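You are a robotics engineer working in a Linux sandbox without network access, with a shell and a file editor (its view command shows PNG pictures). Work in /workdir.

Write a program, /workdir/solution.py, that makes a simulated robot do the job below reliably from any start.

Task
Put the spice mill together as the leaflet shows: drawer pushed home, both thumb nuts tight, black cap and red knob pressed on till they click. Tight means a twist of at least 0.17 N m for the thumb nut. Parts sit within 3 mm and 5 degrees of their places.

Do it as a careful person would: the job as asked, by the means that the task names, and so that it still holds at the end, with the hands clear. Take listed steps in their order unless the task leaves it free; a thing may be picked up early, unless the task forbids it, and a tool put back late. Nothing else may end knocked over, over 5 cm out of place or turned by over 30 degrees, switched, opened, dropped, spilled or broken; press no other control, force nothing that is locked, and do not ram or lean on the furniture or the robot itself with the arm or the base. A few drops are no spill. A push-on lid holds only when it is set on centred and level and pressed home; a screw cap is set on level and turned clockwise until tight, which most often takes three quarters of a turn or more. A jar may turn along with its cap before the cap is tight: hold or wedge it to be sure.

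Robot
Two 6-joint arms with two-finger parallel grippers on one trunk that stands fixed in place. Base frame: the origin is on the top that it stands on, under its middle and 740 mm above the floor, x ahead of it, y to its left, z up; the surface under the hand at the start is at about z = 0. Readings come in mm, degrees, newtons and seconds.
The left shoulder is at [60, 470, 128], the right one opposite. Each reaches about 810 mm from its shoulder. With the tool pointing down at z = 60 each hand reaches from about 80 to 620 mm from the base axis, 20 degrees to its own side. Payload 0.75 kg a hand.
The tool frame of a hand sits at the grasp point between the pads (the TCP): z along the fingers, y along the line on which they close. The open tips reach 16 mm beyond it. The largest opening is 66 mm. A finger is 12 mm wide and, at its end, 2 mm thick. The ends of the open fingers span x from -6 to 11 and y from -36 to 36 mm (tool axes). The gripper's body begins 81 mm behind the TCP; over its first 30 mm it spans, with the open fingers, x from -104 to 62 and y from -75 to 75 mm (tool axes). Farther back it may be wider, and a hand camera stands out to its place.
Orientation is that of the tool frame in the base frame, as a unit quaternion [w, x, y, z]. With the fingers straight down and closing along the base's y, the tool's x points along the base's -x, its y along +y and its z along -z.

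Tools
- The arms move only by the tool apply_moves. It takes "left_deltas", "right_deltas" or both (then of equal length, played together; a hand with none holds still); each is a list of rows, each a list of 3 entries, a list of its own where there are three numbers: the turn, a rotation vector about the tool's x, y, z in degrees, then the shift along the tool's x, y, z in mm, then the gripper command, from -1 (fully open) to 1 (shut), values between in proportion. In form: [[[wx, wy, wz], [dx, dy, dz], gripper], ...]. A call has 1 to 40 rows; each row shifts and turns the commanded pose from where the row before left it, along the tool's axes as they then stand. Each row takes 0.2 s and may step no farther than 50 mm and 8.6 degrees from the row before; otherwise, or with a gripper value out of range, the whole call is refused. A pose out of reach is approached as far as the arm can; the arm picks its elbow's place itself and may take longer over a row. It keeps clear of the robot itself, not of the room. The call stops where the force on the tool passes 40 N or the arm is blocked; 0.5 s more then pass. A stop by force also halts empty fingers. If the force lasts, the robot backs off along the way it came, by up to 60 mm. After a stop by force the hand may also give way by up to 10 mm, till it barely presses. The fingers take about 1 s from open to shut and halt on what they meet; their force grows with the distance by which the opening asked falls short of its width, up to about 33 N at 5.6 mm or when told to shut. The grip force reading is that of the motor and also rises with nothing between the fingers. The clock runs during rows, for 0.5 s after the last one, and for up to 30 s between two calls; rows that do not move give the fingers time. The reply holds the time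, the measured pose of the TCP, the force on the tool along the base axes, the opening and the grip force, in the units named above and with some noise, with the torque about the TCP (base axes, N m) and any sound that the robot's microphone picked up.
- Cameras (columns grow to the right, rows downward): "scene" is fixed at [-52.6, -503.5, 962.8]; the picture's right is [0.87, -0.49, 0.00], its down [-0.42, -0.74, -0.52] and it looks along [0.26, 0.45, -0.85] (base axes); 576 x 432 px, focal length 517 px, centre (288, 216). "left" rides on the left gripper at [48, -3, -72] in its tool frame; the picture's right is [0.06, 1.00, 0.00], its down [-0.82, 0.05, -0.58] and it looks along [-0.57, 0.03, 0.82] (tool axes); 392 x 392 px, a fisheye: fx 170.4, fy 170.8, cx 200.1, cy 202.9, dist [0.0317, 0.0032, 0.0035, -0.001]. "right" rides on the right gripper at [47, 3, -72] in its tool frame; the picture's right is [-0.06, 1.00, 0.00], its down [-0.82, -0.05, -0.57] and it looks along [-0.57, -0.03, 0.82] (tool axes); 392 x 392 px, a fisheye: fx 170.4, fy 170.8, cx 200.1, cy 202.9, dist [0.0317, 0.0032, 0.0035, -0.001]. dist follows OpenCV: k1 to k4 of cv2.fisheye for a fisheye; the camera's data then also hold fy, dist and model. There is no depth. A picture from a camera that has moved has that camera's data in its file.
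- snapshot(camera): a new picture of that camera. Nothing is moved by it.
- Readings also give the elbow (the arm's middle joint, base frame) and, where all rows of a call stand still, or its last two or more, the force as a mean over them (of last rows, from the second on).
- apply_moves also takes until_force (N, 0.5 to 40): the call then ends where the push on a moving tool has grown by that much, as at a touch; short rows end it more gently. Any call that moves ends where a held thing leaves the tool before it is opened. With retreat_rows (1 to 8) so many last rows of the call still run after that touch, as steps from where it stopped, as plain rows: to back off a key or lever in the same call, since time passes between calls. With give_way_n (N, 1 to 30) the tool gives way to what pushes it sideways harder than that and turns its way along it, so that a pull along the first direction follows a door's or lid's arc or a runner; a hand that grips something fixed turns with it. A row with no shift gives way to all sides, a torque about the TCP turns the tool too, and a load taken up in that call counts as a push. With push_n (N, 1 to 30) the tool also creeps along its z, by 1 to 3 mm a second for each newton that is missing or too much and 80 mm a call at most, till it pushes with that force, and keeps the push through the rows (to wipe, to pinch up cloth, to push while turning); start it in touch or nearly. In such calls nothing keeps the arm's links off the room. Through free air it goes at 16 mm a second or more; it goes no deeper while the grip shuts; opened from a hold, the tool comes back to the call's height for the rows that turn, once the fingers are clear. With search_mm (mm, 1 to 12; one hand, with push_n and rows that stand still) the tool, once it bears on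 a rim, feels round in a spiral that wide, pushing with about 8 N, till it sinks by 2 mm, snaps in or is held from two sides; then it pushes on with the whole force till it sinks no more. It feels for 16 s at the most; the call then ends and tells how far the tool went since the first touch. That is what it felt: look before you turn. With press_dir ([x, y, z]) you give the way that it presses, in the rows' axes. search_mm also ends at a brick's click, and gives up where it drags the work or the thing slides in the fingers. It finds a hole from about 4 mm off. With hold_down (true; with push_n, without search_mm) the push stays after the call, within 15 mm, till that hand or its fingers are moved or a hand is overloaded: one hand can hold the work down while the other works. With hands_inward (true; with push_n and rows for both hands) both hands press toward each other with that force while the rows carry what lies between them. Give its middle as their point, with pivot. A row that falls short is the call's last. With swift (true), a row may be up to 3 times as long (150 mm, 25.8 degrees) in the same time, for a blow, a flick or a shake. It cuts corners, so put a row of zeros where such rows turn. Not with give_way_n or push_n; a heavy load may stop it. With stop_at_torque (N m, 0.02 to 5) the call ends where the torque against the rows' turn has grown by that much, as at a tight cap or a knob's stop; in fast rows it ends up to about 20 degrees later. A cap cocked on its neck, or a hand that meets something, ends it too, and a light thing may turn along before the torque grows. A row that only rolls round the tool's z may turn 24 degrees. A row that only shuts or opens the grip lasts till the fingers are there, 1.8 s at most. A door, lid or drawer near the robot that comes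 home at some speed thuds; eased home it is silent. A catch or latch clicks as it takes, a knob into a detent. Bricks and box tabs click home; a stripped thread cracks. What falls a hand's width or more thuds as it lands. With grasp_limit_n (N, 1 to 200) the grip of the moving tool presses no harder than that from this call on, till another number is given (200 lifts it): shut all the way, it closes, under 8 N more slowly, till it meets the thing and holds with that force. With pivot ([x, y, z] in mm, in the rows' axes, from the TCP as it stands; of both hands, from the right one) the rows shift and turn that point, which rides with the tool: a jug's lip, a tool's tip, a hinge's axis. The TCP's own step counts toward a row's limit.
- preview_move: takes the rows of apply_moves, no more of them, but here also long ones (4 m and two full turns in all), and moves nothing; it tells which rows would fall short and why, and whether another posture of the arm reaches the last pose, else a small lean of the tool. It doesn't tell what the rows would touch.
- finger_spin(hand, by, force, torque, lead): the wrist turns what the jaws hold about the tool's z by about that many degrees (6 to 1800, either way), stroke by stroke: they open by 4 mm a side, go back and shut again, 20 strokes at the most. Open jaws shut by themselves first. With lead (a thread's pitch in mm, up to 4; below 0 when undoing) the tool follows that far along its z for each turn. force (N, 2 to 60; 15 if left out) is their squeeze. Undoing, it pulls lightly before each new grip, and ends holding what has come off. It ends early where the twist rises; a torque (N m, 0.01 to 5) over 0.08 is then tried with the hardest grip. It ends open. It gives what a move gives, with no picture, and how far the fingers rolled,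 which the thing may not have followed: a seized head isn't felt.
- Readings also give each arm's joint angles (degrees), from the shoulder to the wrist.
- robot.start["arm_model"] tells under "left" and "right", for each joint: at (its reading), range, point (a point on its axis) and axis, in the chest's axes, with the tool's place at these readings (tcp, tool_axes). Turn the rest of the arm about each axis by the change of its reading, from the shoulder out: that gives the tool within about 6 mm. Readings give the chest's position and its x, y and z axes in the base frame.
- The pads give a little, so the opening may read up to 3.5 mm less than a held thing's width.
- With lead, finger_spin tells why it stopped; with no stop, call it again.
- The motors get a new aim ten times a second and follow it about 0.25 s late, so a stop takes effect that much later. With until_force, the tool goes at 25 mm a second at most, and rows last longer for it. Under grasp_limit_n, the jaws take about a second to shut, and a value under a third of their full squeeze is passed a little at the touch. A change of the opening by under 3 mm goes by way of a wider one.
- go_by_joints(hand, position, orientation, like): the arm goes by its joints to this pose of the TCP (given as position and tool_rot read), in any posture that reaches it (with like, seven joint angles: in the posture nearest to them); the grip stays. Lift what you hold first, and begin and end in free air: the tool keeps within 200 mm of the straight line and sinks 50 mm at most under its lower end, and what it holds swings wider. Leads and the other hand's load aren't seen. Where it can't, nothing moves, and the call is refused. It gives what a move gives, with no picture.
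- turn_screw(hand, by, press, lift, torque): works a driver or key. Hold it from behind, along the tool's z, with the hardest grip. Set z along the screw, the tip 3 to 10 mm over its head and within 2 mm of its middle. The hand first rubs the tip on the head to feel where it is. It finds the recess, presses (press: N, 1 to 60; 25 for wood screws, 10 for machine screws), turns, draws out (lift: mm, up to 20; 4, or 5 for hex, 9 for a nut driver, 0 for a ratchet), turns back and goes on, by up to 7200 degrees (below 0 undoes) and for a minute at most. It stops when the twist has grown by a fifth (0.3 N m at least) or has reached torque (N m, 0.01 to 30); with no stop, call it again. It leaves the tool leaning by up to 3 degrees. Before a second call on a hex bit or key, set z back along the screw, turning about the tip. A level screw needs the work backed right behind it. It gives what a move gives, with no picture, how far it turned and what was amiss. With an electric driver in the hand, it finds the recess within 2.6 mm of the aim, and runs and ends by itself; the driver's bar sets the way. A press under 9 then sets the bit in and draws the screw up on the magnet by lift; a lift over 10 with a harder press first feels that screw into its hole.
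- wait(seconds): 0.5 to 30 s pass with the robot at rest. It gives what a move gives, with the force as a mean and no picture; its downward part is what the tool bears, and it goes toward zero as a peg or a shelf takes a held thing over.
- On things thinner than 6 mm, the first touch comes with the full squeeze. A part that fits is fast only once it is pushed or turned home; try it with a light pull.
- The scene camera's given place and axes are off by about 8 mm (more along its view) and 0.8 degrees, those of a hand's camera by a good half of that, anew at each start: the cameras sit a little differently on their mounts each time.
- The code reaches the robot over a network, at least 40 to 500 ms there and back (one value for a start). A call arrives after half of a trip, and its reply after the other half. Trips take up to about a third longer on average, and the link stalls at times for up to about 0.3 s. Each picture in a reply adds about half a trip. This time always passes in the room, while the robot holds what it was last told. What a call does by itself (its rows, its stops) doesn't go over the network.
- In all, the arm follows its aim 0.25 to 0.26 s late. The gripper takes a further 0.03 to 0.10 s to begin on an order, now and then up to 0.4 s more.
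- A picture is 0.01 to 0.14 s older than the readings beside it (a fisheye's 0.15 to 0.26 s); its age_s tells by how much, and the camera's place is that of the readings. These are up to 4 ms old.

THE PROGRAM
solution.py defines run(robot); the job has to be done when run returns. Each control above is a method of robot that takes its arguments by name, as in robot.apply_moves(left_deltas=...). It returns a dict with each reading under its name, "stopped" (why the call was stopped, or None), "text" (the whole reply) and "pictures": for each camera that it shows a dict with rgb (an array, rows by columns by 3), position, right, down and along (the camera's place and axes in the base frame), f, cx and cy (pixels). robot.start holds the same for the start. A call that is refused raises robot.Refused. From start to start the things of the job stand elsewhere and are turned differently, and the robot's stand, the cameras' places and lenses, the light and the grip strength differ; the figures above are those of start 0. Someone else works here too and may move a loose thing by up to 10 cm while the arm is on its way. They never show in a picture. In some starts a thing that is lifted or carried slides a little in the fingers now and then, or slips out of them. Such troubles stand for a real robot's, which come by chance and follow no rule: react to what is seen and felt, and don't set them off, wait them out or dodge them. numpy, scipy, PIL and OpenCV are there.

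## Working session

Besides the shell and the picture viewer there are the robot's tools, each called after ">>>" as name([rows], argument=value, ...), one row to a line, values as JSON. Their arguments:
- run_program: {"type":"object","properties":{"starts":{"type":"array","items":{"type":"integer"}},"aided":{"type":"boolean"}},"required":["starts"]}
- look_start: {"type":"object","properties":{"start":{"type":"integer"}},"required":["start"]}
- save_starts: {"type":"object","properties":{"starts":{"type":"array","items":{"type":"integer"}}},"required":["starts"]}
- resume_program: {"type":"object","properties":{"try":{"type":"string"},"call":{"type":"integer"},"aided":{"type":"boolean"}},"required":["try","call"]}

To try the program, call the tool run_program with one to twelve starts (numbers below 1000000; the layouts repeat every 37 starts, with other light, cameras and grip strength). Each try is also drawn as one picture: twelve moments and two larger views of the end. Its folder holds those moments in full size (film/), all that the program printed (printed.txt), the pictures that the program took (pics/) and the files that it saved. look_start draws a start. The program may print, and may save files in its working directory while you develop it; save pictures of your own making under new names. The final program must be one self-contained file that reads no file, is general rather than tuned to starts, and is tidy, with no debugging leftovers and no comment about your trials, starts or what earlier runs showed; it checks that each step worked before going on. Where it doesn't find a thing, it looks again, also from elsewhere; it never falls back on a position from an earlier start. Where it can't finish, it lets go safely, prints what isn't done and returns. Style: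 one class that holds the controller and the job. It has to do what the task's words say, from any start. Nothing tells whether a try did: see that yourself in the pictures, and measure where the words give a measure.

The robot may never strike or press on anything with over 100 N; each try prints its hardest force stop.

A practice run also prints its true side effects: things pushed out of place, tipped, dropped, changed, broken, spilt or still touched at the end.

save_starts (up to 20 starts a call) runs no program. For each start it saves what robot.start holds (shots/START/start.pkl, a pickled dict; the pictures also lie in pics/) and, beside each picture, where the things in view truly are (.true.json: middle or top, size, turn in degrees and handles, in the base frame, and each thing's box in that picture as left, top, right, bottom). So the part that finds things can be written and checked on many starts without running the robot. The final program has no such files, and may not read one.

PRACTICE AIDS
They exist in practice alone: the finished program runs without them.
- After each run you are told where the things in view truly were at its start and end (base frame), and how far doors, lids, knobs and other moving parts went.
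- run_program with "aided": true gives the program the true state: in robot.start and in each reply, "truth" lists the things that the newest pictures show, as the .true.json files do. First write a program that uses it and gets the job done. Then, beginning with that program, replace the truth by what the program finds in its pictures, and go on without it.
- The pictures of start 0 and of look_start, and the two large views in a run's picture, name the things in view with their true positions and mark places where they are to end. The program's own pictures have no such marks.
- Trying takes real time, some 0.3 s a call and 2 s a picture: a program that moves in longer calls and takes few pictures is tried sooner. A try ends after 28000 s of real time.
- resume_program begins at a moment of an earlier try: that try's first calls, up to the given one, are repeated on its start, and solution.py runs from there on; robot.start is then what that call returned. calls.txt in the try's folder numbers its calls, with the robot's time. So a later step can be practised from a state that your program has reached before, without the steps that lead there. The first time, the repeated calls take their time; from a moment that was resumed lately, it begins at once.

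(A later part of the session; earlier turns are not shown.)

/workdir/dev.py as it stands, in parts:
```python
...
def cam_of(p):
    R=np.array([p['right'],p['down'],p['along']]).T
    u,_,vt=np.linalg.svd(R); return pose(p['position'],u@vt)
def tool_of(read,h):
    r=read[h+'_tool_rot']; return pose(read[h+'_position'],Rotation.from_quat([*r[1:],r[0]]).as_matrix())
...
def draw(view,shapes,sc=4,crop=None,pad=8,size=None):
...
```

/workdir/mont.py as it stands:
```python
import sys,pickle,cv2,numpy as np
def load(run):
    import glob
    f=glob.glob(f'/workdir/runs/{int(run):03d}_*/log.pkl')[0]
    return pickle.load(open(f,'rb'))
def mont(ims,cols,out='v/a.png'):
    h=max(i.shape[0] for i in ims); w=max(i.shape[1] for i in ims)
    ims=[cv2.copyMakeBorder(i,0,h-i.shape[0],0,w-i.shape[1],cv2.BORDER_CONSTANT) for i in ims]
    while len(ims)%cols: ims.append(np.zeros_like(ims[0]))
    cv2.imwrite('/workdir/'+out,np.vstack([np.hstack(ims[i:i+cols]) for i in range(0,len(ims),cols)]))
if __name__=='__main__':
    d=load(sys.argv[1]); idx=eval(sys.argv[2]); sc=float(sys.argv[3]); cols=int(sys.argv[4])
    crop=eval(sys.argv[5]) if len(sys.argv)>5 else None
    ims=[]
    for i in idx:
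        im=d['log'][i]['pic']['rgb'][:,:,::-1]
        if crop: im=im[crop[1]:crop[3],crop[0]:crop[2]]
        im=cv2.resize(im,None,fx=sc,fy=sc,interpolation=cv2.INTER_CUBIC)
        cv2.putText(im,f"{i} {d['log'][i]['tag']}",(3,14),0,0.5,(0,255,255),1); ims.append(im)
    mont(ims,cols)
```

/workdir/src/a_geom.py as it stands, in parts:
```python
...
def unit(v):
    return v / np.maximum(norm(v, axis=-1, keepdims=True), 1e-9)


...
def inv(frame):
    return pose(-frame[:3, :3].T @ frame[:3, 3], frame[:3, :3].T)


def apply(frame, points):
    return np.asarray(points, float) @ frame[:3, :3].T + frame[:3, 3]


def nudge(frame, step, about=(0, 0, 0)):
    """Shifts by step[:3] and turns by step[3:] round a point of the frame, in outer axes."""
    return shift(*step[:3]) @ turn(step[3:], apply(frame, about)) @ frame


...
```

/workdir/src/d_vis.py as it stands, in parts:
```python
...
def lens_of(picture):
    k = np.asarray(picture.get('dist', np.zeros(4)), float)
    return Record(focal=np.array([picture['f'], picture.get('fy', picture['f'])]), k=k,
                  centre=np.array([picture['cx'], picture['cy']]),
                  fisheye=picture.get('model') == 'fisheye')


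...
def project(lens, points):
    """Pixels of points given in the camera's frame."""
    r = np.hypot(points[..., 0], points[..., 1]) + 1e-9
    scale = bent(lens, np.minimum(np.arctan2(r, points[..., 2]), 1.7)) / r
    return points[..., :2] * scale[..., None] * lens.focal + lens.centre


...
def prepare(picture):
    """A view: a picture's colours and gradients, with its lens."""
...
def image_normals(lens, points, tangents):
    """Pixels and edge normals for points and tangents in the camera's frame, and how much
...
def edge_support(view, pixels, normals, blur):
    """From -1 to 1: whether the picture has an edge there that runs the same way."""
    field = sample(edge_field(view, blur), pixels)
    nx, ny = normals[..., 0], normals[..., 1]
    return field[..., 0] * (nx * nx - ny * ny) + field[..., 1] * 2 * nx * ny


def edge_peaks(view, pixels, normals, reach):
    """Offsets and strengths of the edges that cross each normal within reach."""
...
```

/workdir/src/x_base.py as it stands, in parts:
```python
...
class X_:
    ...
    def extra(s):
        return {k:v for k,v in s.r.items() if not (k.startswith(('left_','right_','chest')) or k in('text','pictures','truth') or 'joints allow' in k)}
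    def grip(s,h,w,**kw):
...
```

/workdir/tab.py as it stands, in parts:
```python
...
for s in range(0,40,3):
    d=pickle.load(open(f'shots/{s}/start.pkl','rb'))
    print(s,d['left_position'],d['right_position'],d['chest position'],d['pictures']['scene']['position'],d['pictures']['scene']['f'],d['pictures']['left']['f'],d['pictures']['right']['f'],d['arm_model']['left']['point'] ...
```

View /workdir/v/a.png

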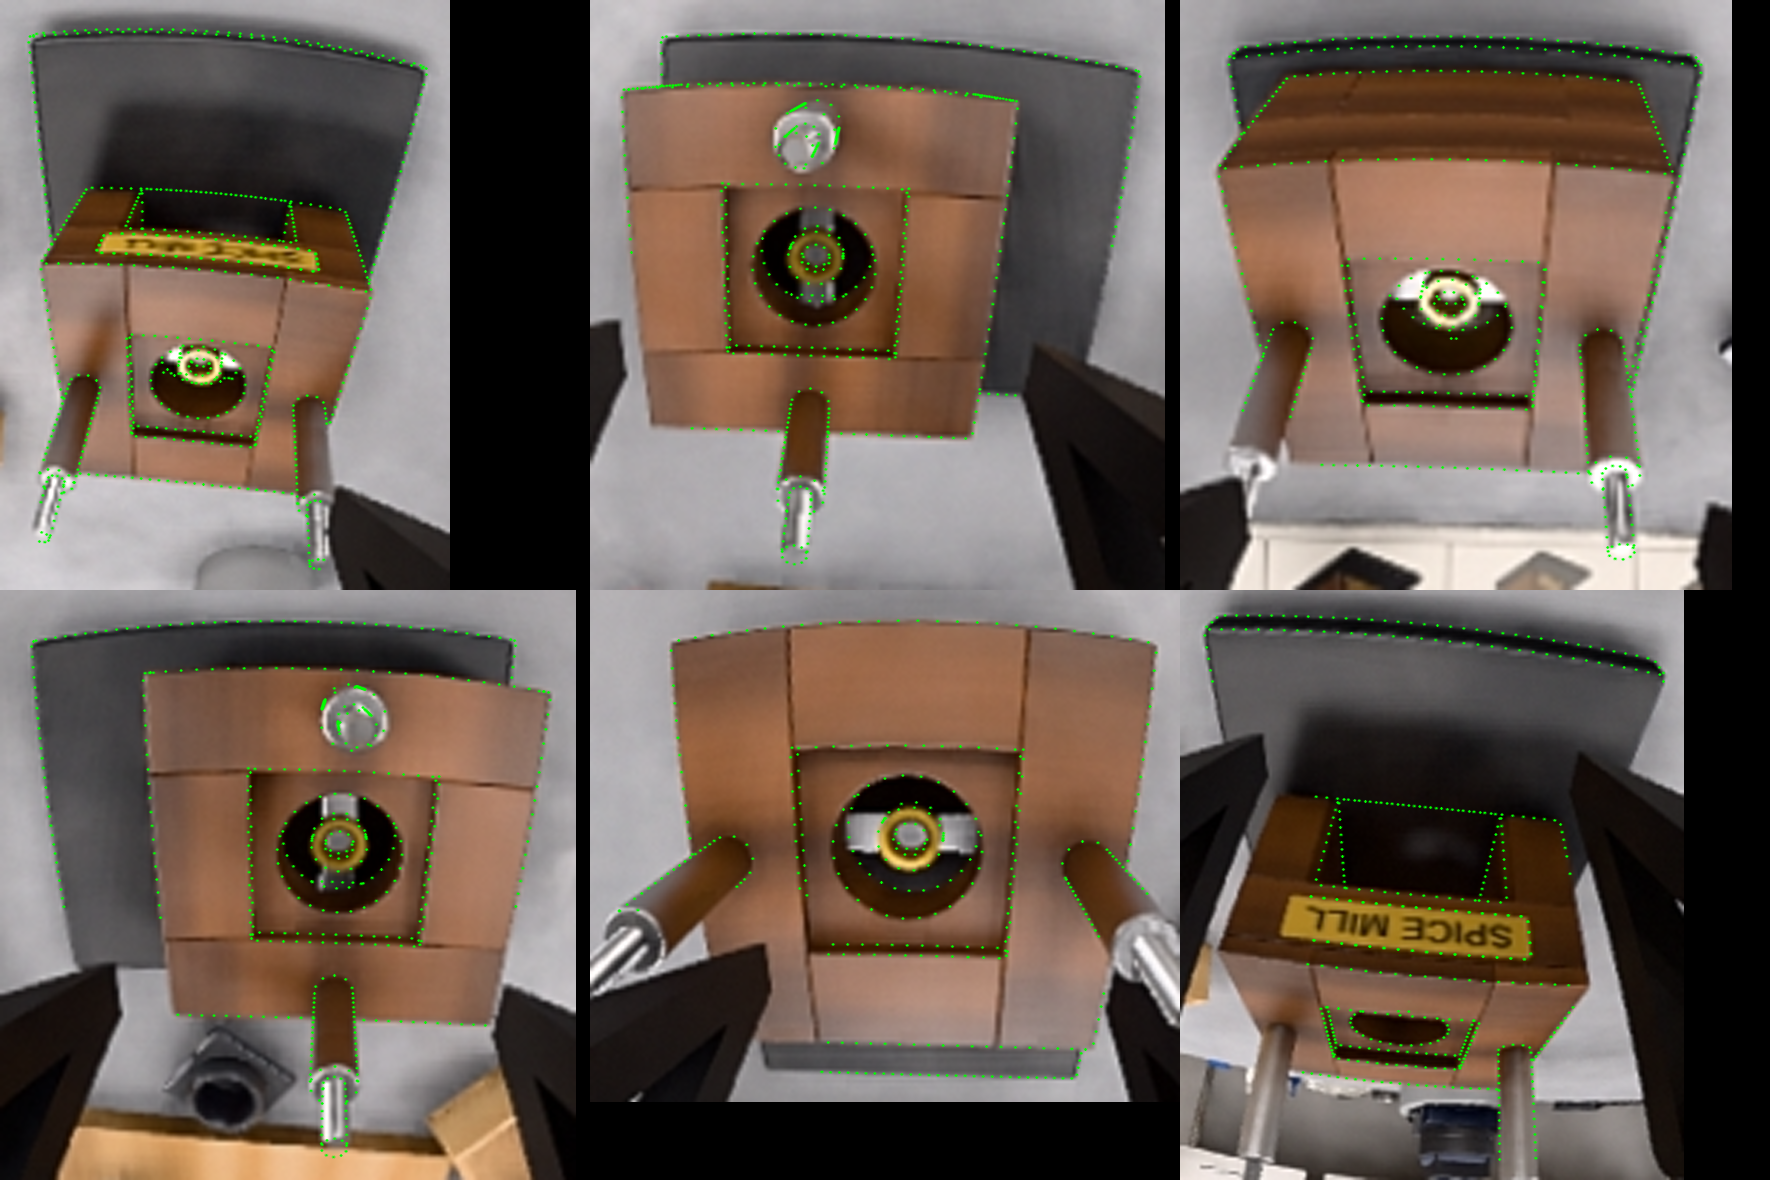

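```bash
cd /workdir; python3 - <<'E'
from dev import *
d=load(6)
ims=[]
for i in (6,8,11,0,2,5):
    im=d['log'][i]['pic']['rgb'][130:392,:,::-1]; im=(255*(im/255.)**0.55).astype(np.uint8); sc=2.25
    im=cv2.resize(im,None,fx=sc,fy=sc,interpolation=cv2.INTER_CUBIC)
    for x in range(20,392,20): cv2.line(im,(int(x*sc),0),(int(x*sc),8),(0,255,0)); cv2.putText(im,str(x),(int(x*sc)-10,22),0,.4,(0,120,0))
    for y in range(140,392,20): cv2.line(im,(0,int((y-130)*sc)),(8,int((y-130)*sc)),(0,255,0)); cv2.putText(im,str(y),(10,int((y-130)*sc)+4),0,.4,(0,200,0))
    ims.append(im)
print([l['read'][l['cam']+'_width'] for l in d['log'][:12]])
mont([ims[i] for i in (0,3,1,4,2,5)],2)
E
```

```text
[66.0, 50.1, 33.1, 20.3, 10.0, 0.0, 66.0, 50.2, 32.9, 20.0, 10.2, 0.1]
```

View /workdir/v/a.png

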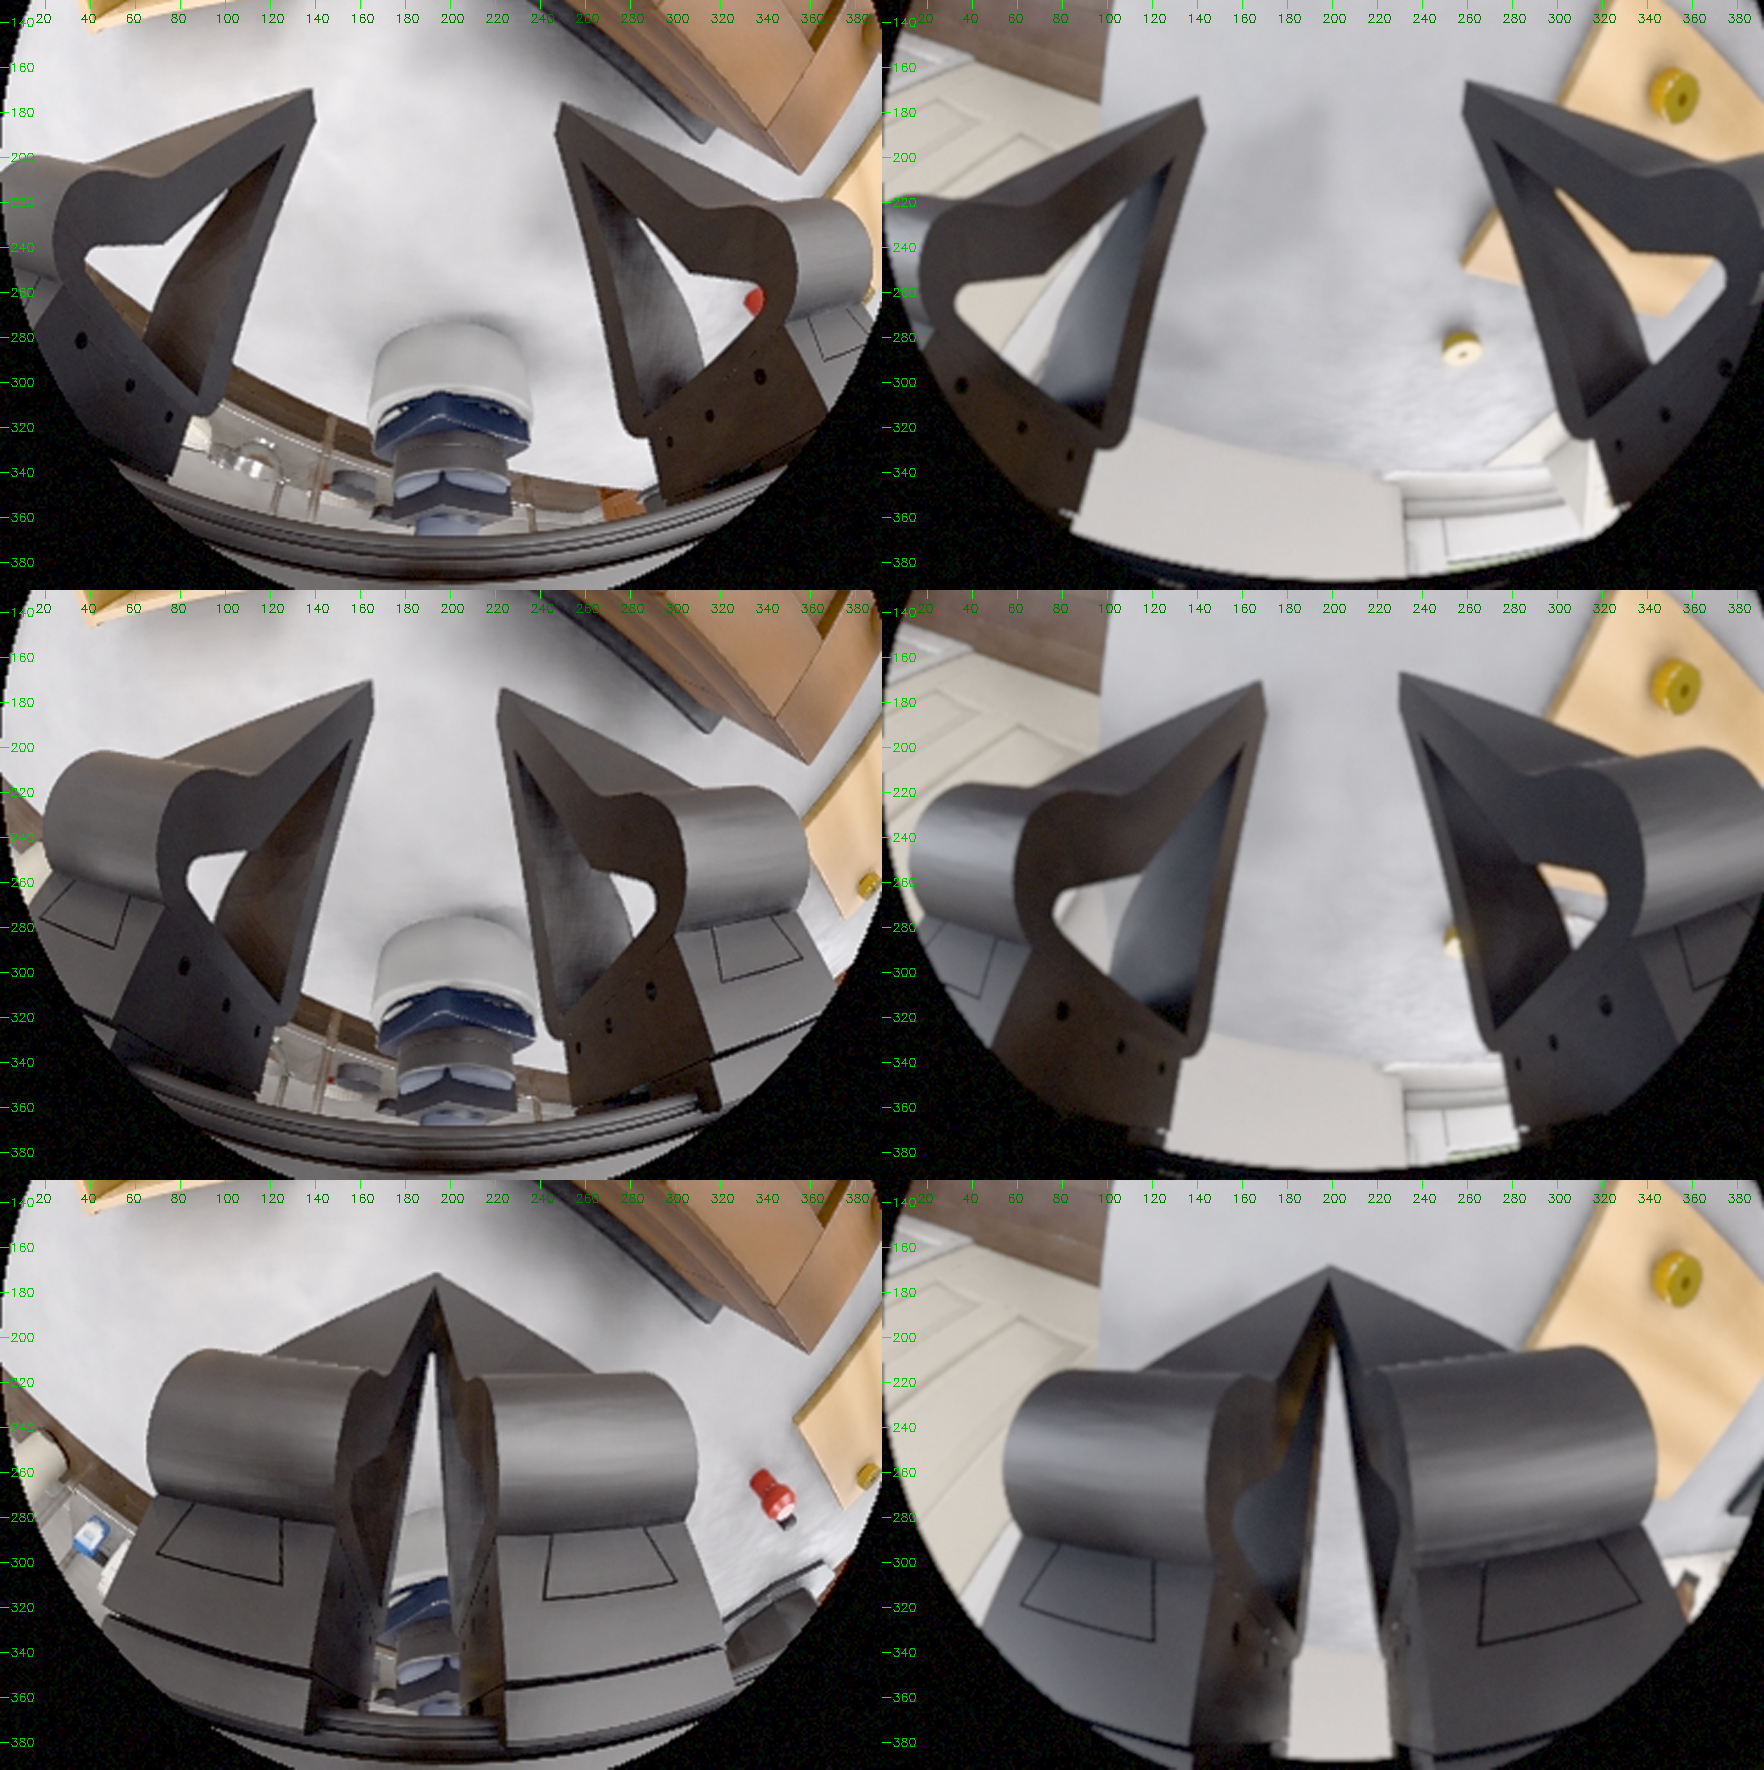

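```bash
cd /workdir; cat > f1.py <<'E'
from dev import *
from scipy.optimize import least_squares
d=load(6)
l=d['log'][6]; C=inv(tool_of(l['read'],'left'))@cam_of(l['pic']); lens=lens_of(l['pic'])
obs={'A':[(138,169.5),(165,170),(249.5,175),(222.5,173)],'B':[(139.5,183),(165.5,184),(246,189),(220,187)],'C':[(96,310),(132,320),(275,320),(244,327)],
'D':[(126,194),(156,195),(258,200),(228,198)],'E':[(88,306),(124,313),(286,315),(250,321)],'h':[(35.5,281),(81.5,296),(337.5,297),(289,308)],'K':[(52,206),(96,210),(334,221),(283,221)]}
for k,o in obs.items():
    def r(p):
        P=np.array([[p[0],s*(p[1]+w/2)+p[3],p[2]] for s,w in((-1,66),(-1,33),(1,66),(1,33))]); return (project(lens,apply(inv(C),P))-o).ravel()
    s=least_squares(r,[0,0,0,0]); print(k,s.x.round(1),np.abs(s.fun).max().round(1))
for k,o in {'Kout':[(45,201.5),(92,205),(333,217.5),(286,216)],'F':[(72,203),(118,207),(312,218),(263,216)]}.items():
    def r(p):
        P=np.array([[p[0],s*(p[1]+w/2)+p[3],p[2]] for s,w in((-1,33),(-1,0),(1,33),(1,0))]); return (project(lens,apply(inv(C),P))-o).ravel()
    s=least_squares(r,[0,0,0,0]); print(k,s.x.round(1),np.abs(s.fun).max().round(1))
ims=[]
for s,c in ((4,(210,20,440,190)),(5,(200,0,430,170)),(12,(150,20,380,190)),(21,(150,0,430,220))):
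    im=cv2.imread(f'shots/{s}/pics/000_scene.png')[c[1]:c[3],c[0]:c[2]]; im=(255*(im/255.)**0.5).astype(np.uint8); ims.append(cv2.resize(im,(860,640),interpolation=cv2.INTER_CUBIC))
mont(ims,2)
E
python3 f1.py
```

```text
A [ 5.4  0.2 17.2 -4.4] 0.1
B [-3.8  0.  16.8 -4.6] 0.4
C [-29.6   7.5 -53.3  -4.5] 2.5
D [-0.4  1.9 -0.6 -4.6] 0.5
E [-21.7   8.3 -53.6  -4.4] 1.2
h [  9.6   7.9 -60.6  -4.7] 0.9
K [ 22.8   5.9 -44.2  -4.1] 1.8
Kout [ 24.   23.1 -43.9  -4.8] 0.8
F [ 19.7  19.5 -38.7  -4.2] 1.6
```

View /workdir/v/a.png

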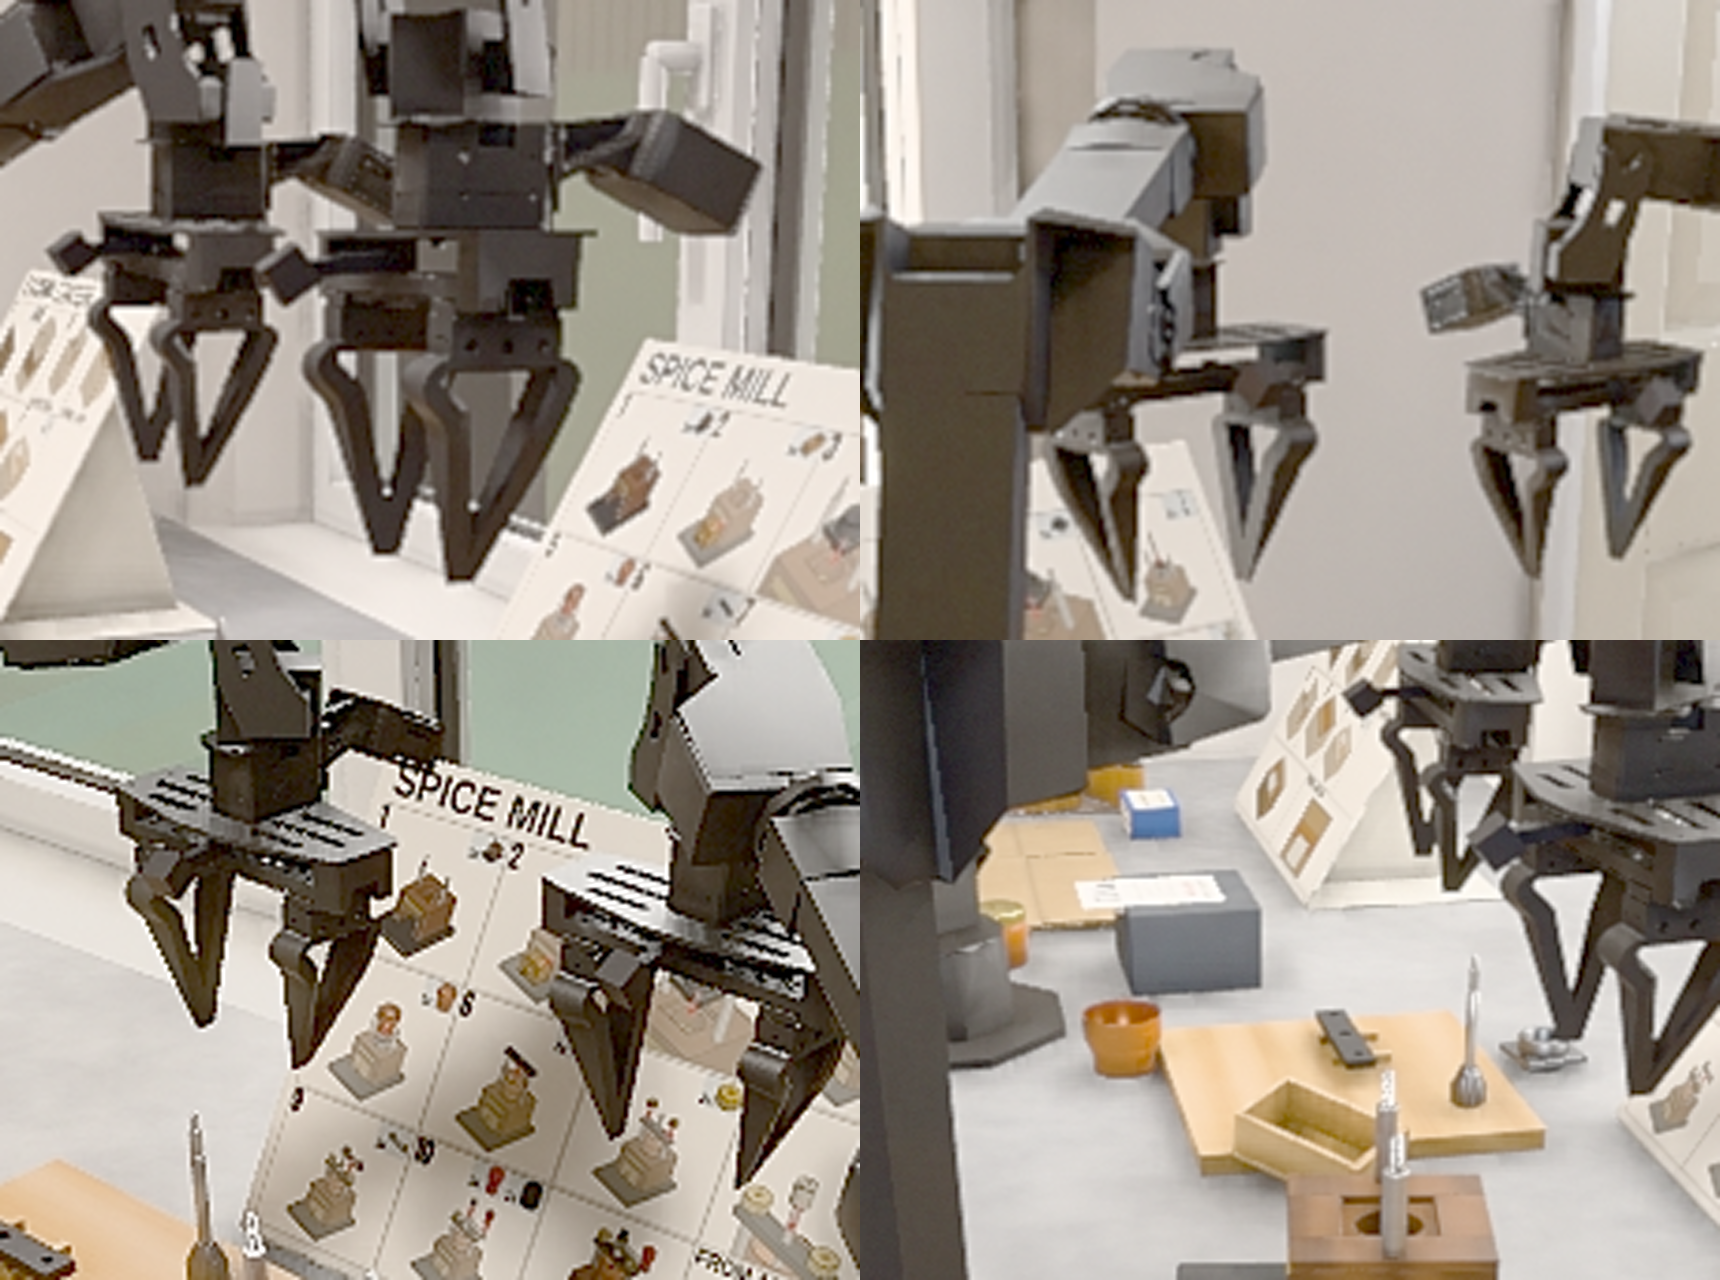

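```bash
cd /workdir; cat > f2.py <<'E'
from dev import *
def lines(p,w):
    p=Record(**p); P=[];T=[]
    segs=[((p.xa,0,p.zt),(p.xb,0,p.zt),6),((p.xb,0,p.zt),(p.xc,p.yc,-48),24),((p.xa,p.ya,p.zt),(p.xf,p.yf,-25),16)]
    for s in(-1,1):
        for a,b,n in segs:
            a,b=[np.array([q[0],s*(q[1]+w/2+p.dw),q[2]]) for q in(a,b)]
            t=np.linspace(.15,.9,n)[:,None] if n<10 else np.linspace(.03,1,n)[:,None]
            P.append(a+t*(b-a)); T.append(np.tile(unit(b-a),(n,1)))
    return np.vstack(P),np.vstack(T)
def form(p,w):
    P,T=lines(p,w); return Record(points=P,tangents=T,cones=[],solids=[],low=np.zeros(3),high=np.zeros(3),middle=np.zeros(3))
NOM={h:None for h in('left','right')}
groups=[]
acc={'left':[],'right':[]}
for s in range(40):
    st=pickle.load(open(f'shots/{s}/start.pkl','rb'))
    for h in acc:
        C=inv(tool_of(st,h))@cam_of(st['pictures'][h]); acc[h].append(C)
        g=[(prepare(st['pictures'][h]),st[h+'_width'])]
        if s==1: g+=[(prepare(l['pic']),l['read'][h+'_width']) for l in load(6)['log'][:12] if l['cam']==h and l['read'][h+'_width']>15]
        groups.append([s,h,C,g,np.zeros(6)])
for h in acc:
    M=np.mean(acc[h],0); print(h,M.round(4),np.std([c[:3,3] for c in acc[h]],0))
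par=dict(xa=5,xb=-4.4,zt=16.5,xc=-28,yc=7,ya=1.5,xf=15.5,yf=15,dw=0)
for g in groups:
    s,h,C,vs,x=g; v,w=vs[0]; f=form(par,w)
    o=np.stack(np.meshgrid(*[np.arange(-8,9,1.)]*3),-1).reshape(-1,3)
    px,nn,_=image_normals(v.lens,apply(inv(C),f.points-o[:,None]),(f.tangents@C[:3,:3])[None])
    sc=edge_support(v,px,nn,1.0).mean(1); g[4]=np.r_[o[sc.argmax()],0,0,0]
free=list(par)
for it in range(10):
    m=len(free);n=len(groups);H=np.zeros((m+6*n,)*2);b=np.zeros(m+6*n);rs=[]
    for i,(s,h,C,vs,x) in enumerate(groups):
        for v,w in vs:
            def px_(par,x): return project(v.lens,apply(inv(nudge(C,x)),lines(par,w)[0]))
            P,T=lines(par,w); pl=inv(nudge(C,x)); px,nn,sh=image_normals(v.lens,apply(pl,P),T@pl[:3,:3].T)
            J=np.array([((px_({**par,k:par[k]+1e-3},x)-px)*nn).sum(1)/1e-3 for k in free]+[((px_(par,x+1e-3*e)-px)*nn).sum(1)/1e-3 for e in np.eye(6)]).T
            R=3 if it<5 else 1.5
            wh,st=edge_peaks(v,px,nn,5); lk=st*np.exp(-.5*(wh/(R*.5))**2); j=lk.argmax(1); r=wh[np.arange(len(j)),j]; ww=lk.max(1)*9
            idx=np.r_[np.arange(m),m+6*i+np.arange(6)]; H[np.ix_(idx,idx)]+=(J.T*ww)@J; b[idx]+=J.T@(ww*r); rs.append(np.sqrt((ww*r*r).sum()/ww.sum()))
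    pr=np.r_[np.full(m,3.),np.tile([2.5,2.5,2.5,.3,.3,.3],n)]**-2.; b[m:]-=pr[m:]*np.concatenate([g[4] for g in groups])
    Cv=np.linalg.inv(H+np.diag(pr)); dx=Cv@b
    for k,q in zip(free,dx): par[k]+=q
    for i,g in enumerate(groups): g[4]=g[4]+dx[m+6*i:m+6*i+6]
print(np.mean(rs),{k:round(float(v),2) for k,v in par.items()},np.sqrt(np.diag(Cv))[:m+18].round(2))
Xs=np.array([g[4] for g in groups]); print(Xs.mean(0).round(2),Xs.std(0).round(2)); print(Xs[:12].round(1))
D=np.array([g[2][:3,3]-np.mean(acc[g[1]],0)[:3,3] for g in groups]); print([np.corrcoef(D[:,k],Xs[:,k])[0,1].round(2) for k in range(3)])
mont([draw(g[3][0][0],[(form(par,66),inv(nudge(g[2],g[4])))],crop=(60,140,340,330),sc=2) for g in groups[:6]],3)
E
time python3 f2.py
```

```text
left [[ 6.04000e-02 -8.16900e-01 -5.73600e-01  4.75079e+01]
 [ 9.98200e-01  4.94000e-02  3.47000e-02 -2.99750e+00]
 [ 0.00000e+00 -5.74600e-01  8.18400e-01 -7.20655e+01]
 [ 0.00000e+00  0.00000e+00  0.00000e+00  1.00000e+00]] [1.04896257 0.90001771 0.82138863]
right [[-6.00000e-02 -8.17000e-01 -5.73500e-01  4.73843e+01]
 [ 9.98200e-01 -4.89000e-02 -3.47000e-02  2.75260e+00]
 [ 3.00000e-04 -5.74600e-01  8.18500e-01 -7.21769e+01]
 [ 0.00000e+00  0.00000e+00  0.00000e+00  1.00000e+00]] [0.68979127 0.67095299 0.19344628]
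0.16165434758174568 {'xa': 8.91, 'xb': -0.69, 'zt': 15.08, 'xc': -23.58, 'yc': 6.33, 'ya': 2.28, 'xf': 17.14, 'yf': 18.87, 'dw': 0.01} [0.29 0.28 0.3  0.31 0.07 0.26 0.29 0.24 0.04 0.29 0.17 0.31 0.09 0.1
 0.07 0.3  0.21 0.32 0.1  0.11 0.08 0.28 0.09 0.29 0.04 0.07 0.04]
[-0.    0.45 -0.   -0.09  0.   -0.05] [3.64 2.66 5.04 0.3  0.31 0.37]
[[-4.6 -1.7  7.6 -0.1 -0.5 -0.1]
 [ 0.7  2.5 -1.  -0.  -0.1 -0.3]
 [ 0.8  3.5 -3.2 -0.2  0.4 -0.4]
 [-2.7  1.7  2.6  0.2  0.2  0.3]
 [-2.4 -0.7 -3.9  0.   0.4 -0.2]
 [-3.1 -1.7  4.7  0.1 -0.4  0.2]
 [ 2.6  5.5 -5.4 -0.6  0.3 -1.1]
 [ 0.9  3.5 -4.   0.3  0.1  0.3]
 [ 0.2 -0.7  7.7 -0.3  0.3 -0.2]
 [-5.8  0.2 -7.3 -0.1  0.1  0.6]
 [-4.2  2.   5.  -0.4 -0.2 -0.7]
 [-0.5 -2.7  2.8 -0.3 -0.   0.3]]
[np.float64(-0.21), np.float64(-0.19), np.float64(-0.19)]
real	0m12.172s
user	0m11.545s
sys	0m1.565s
```

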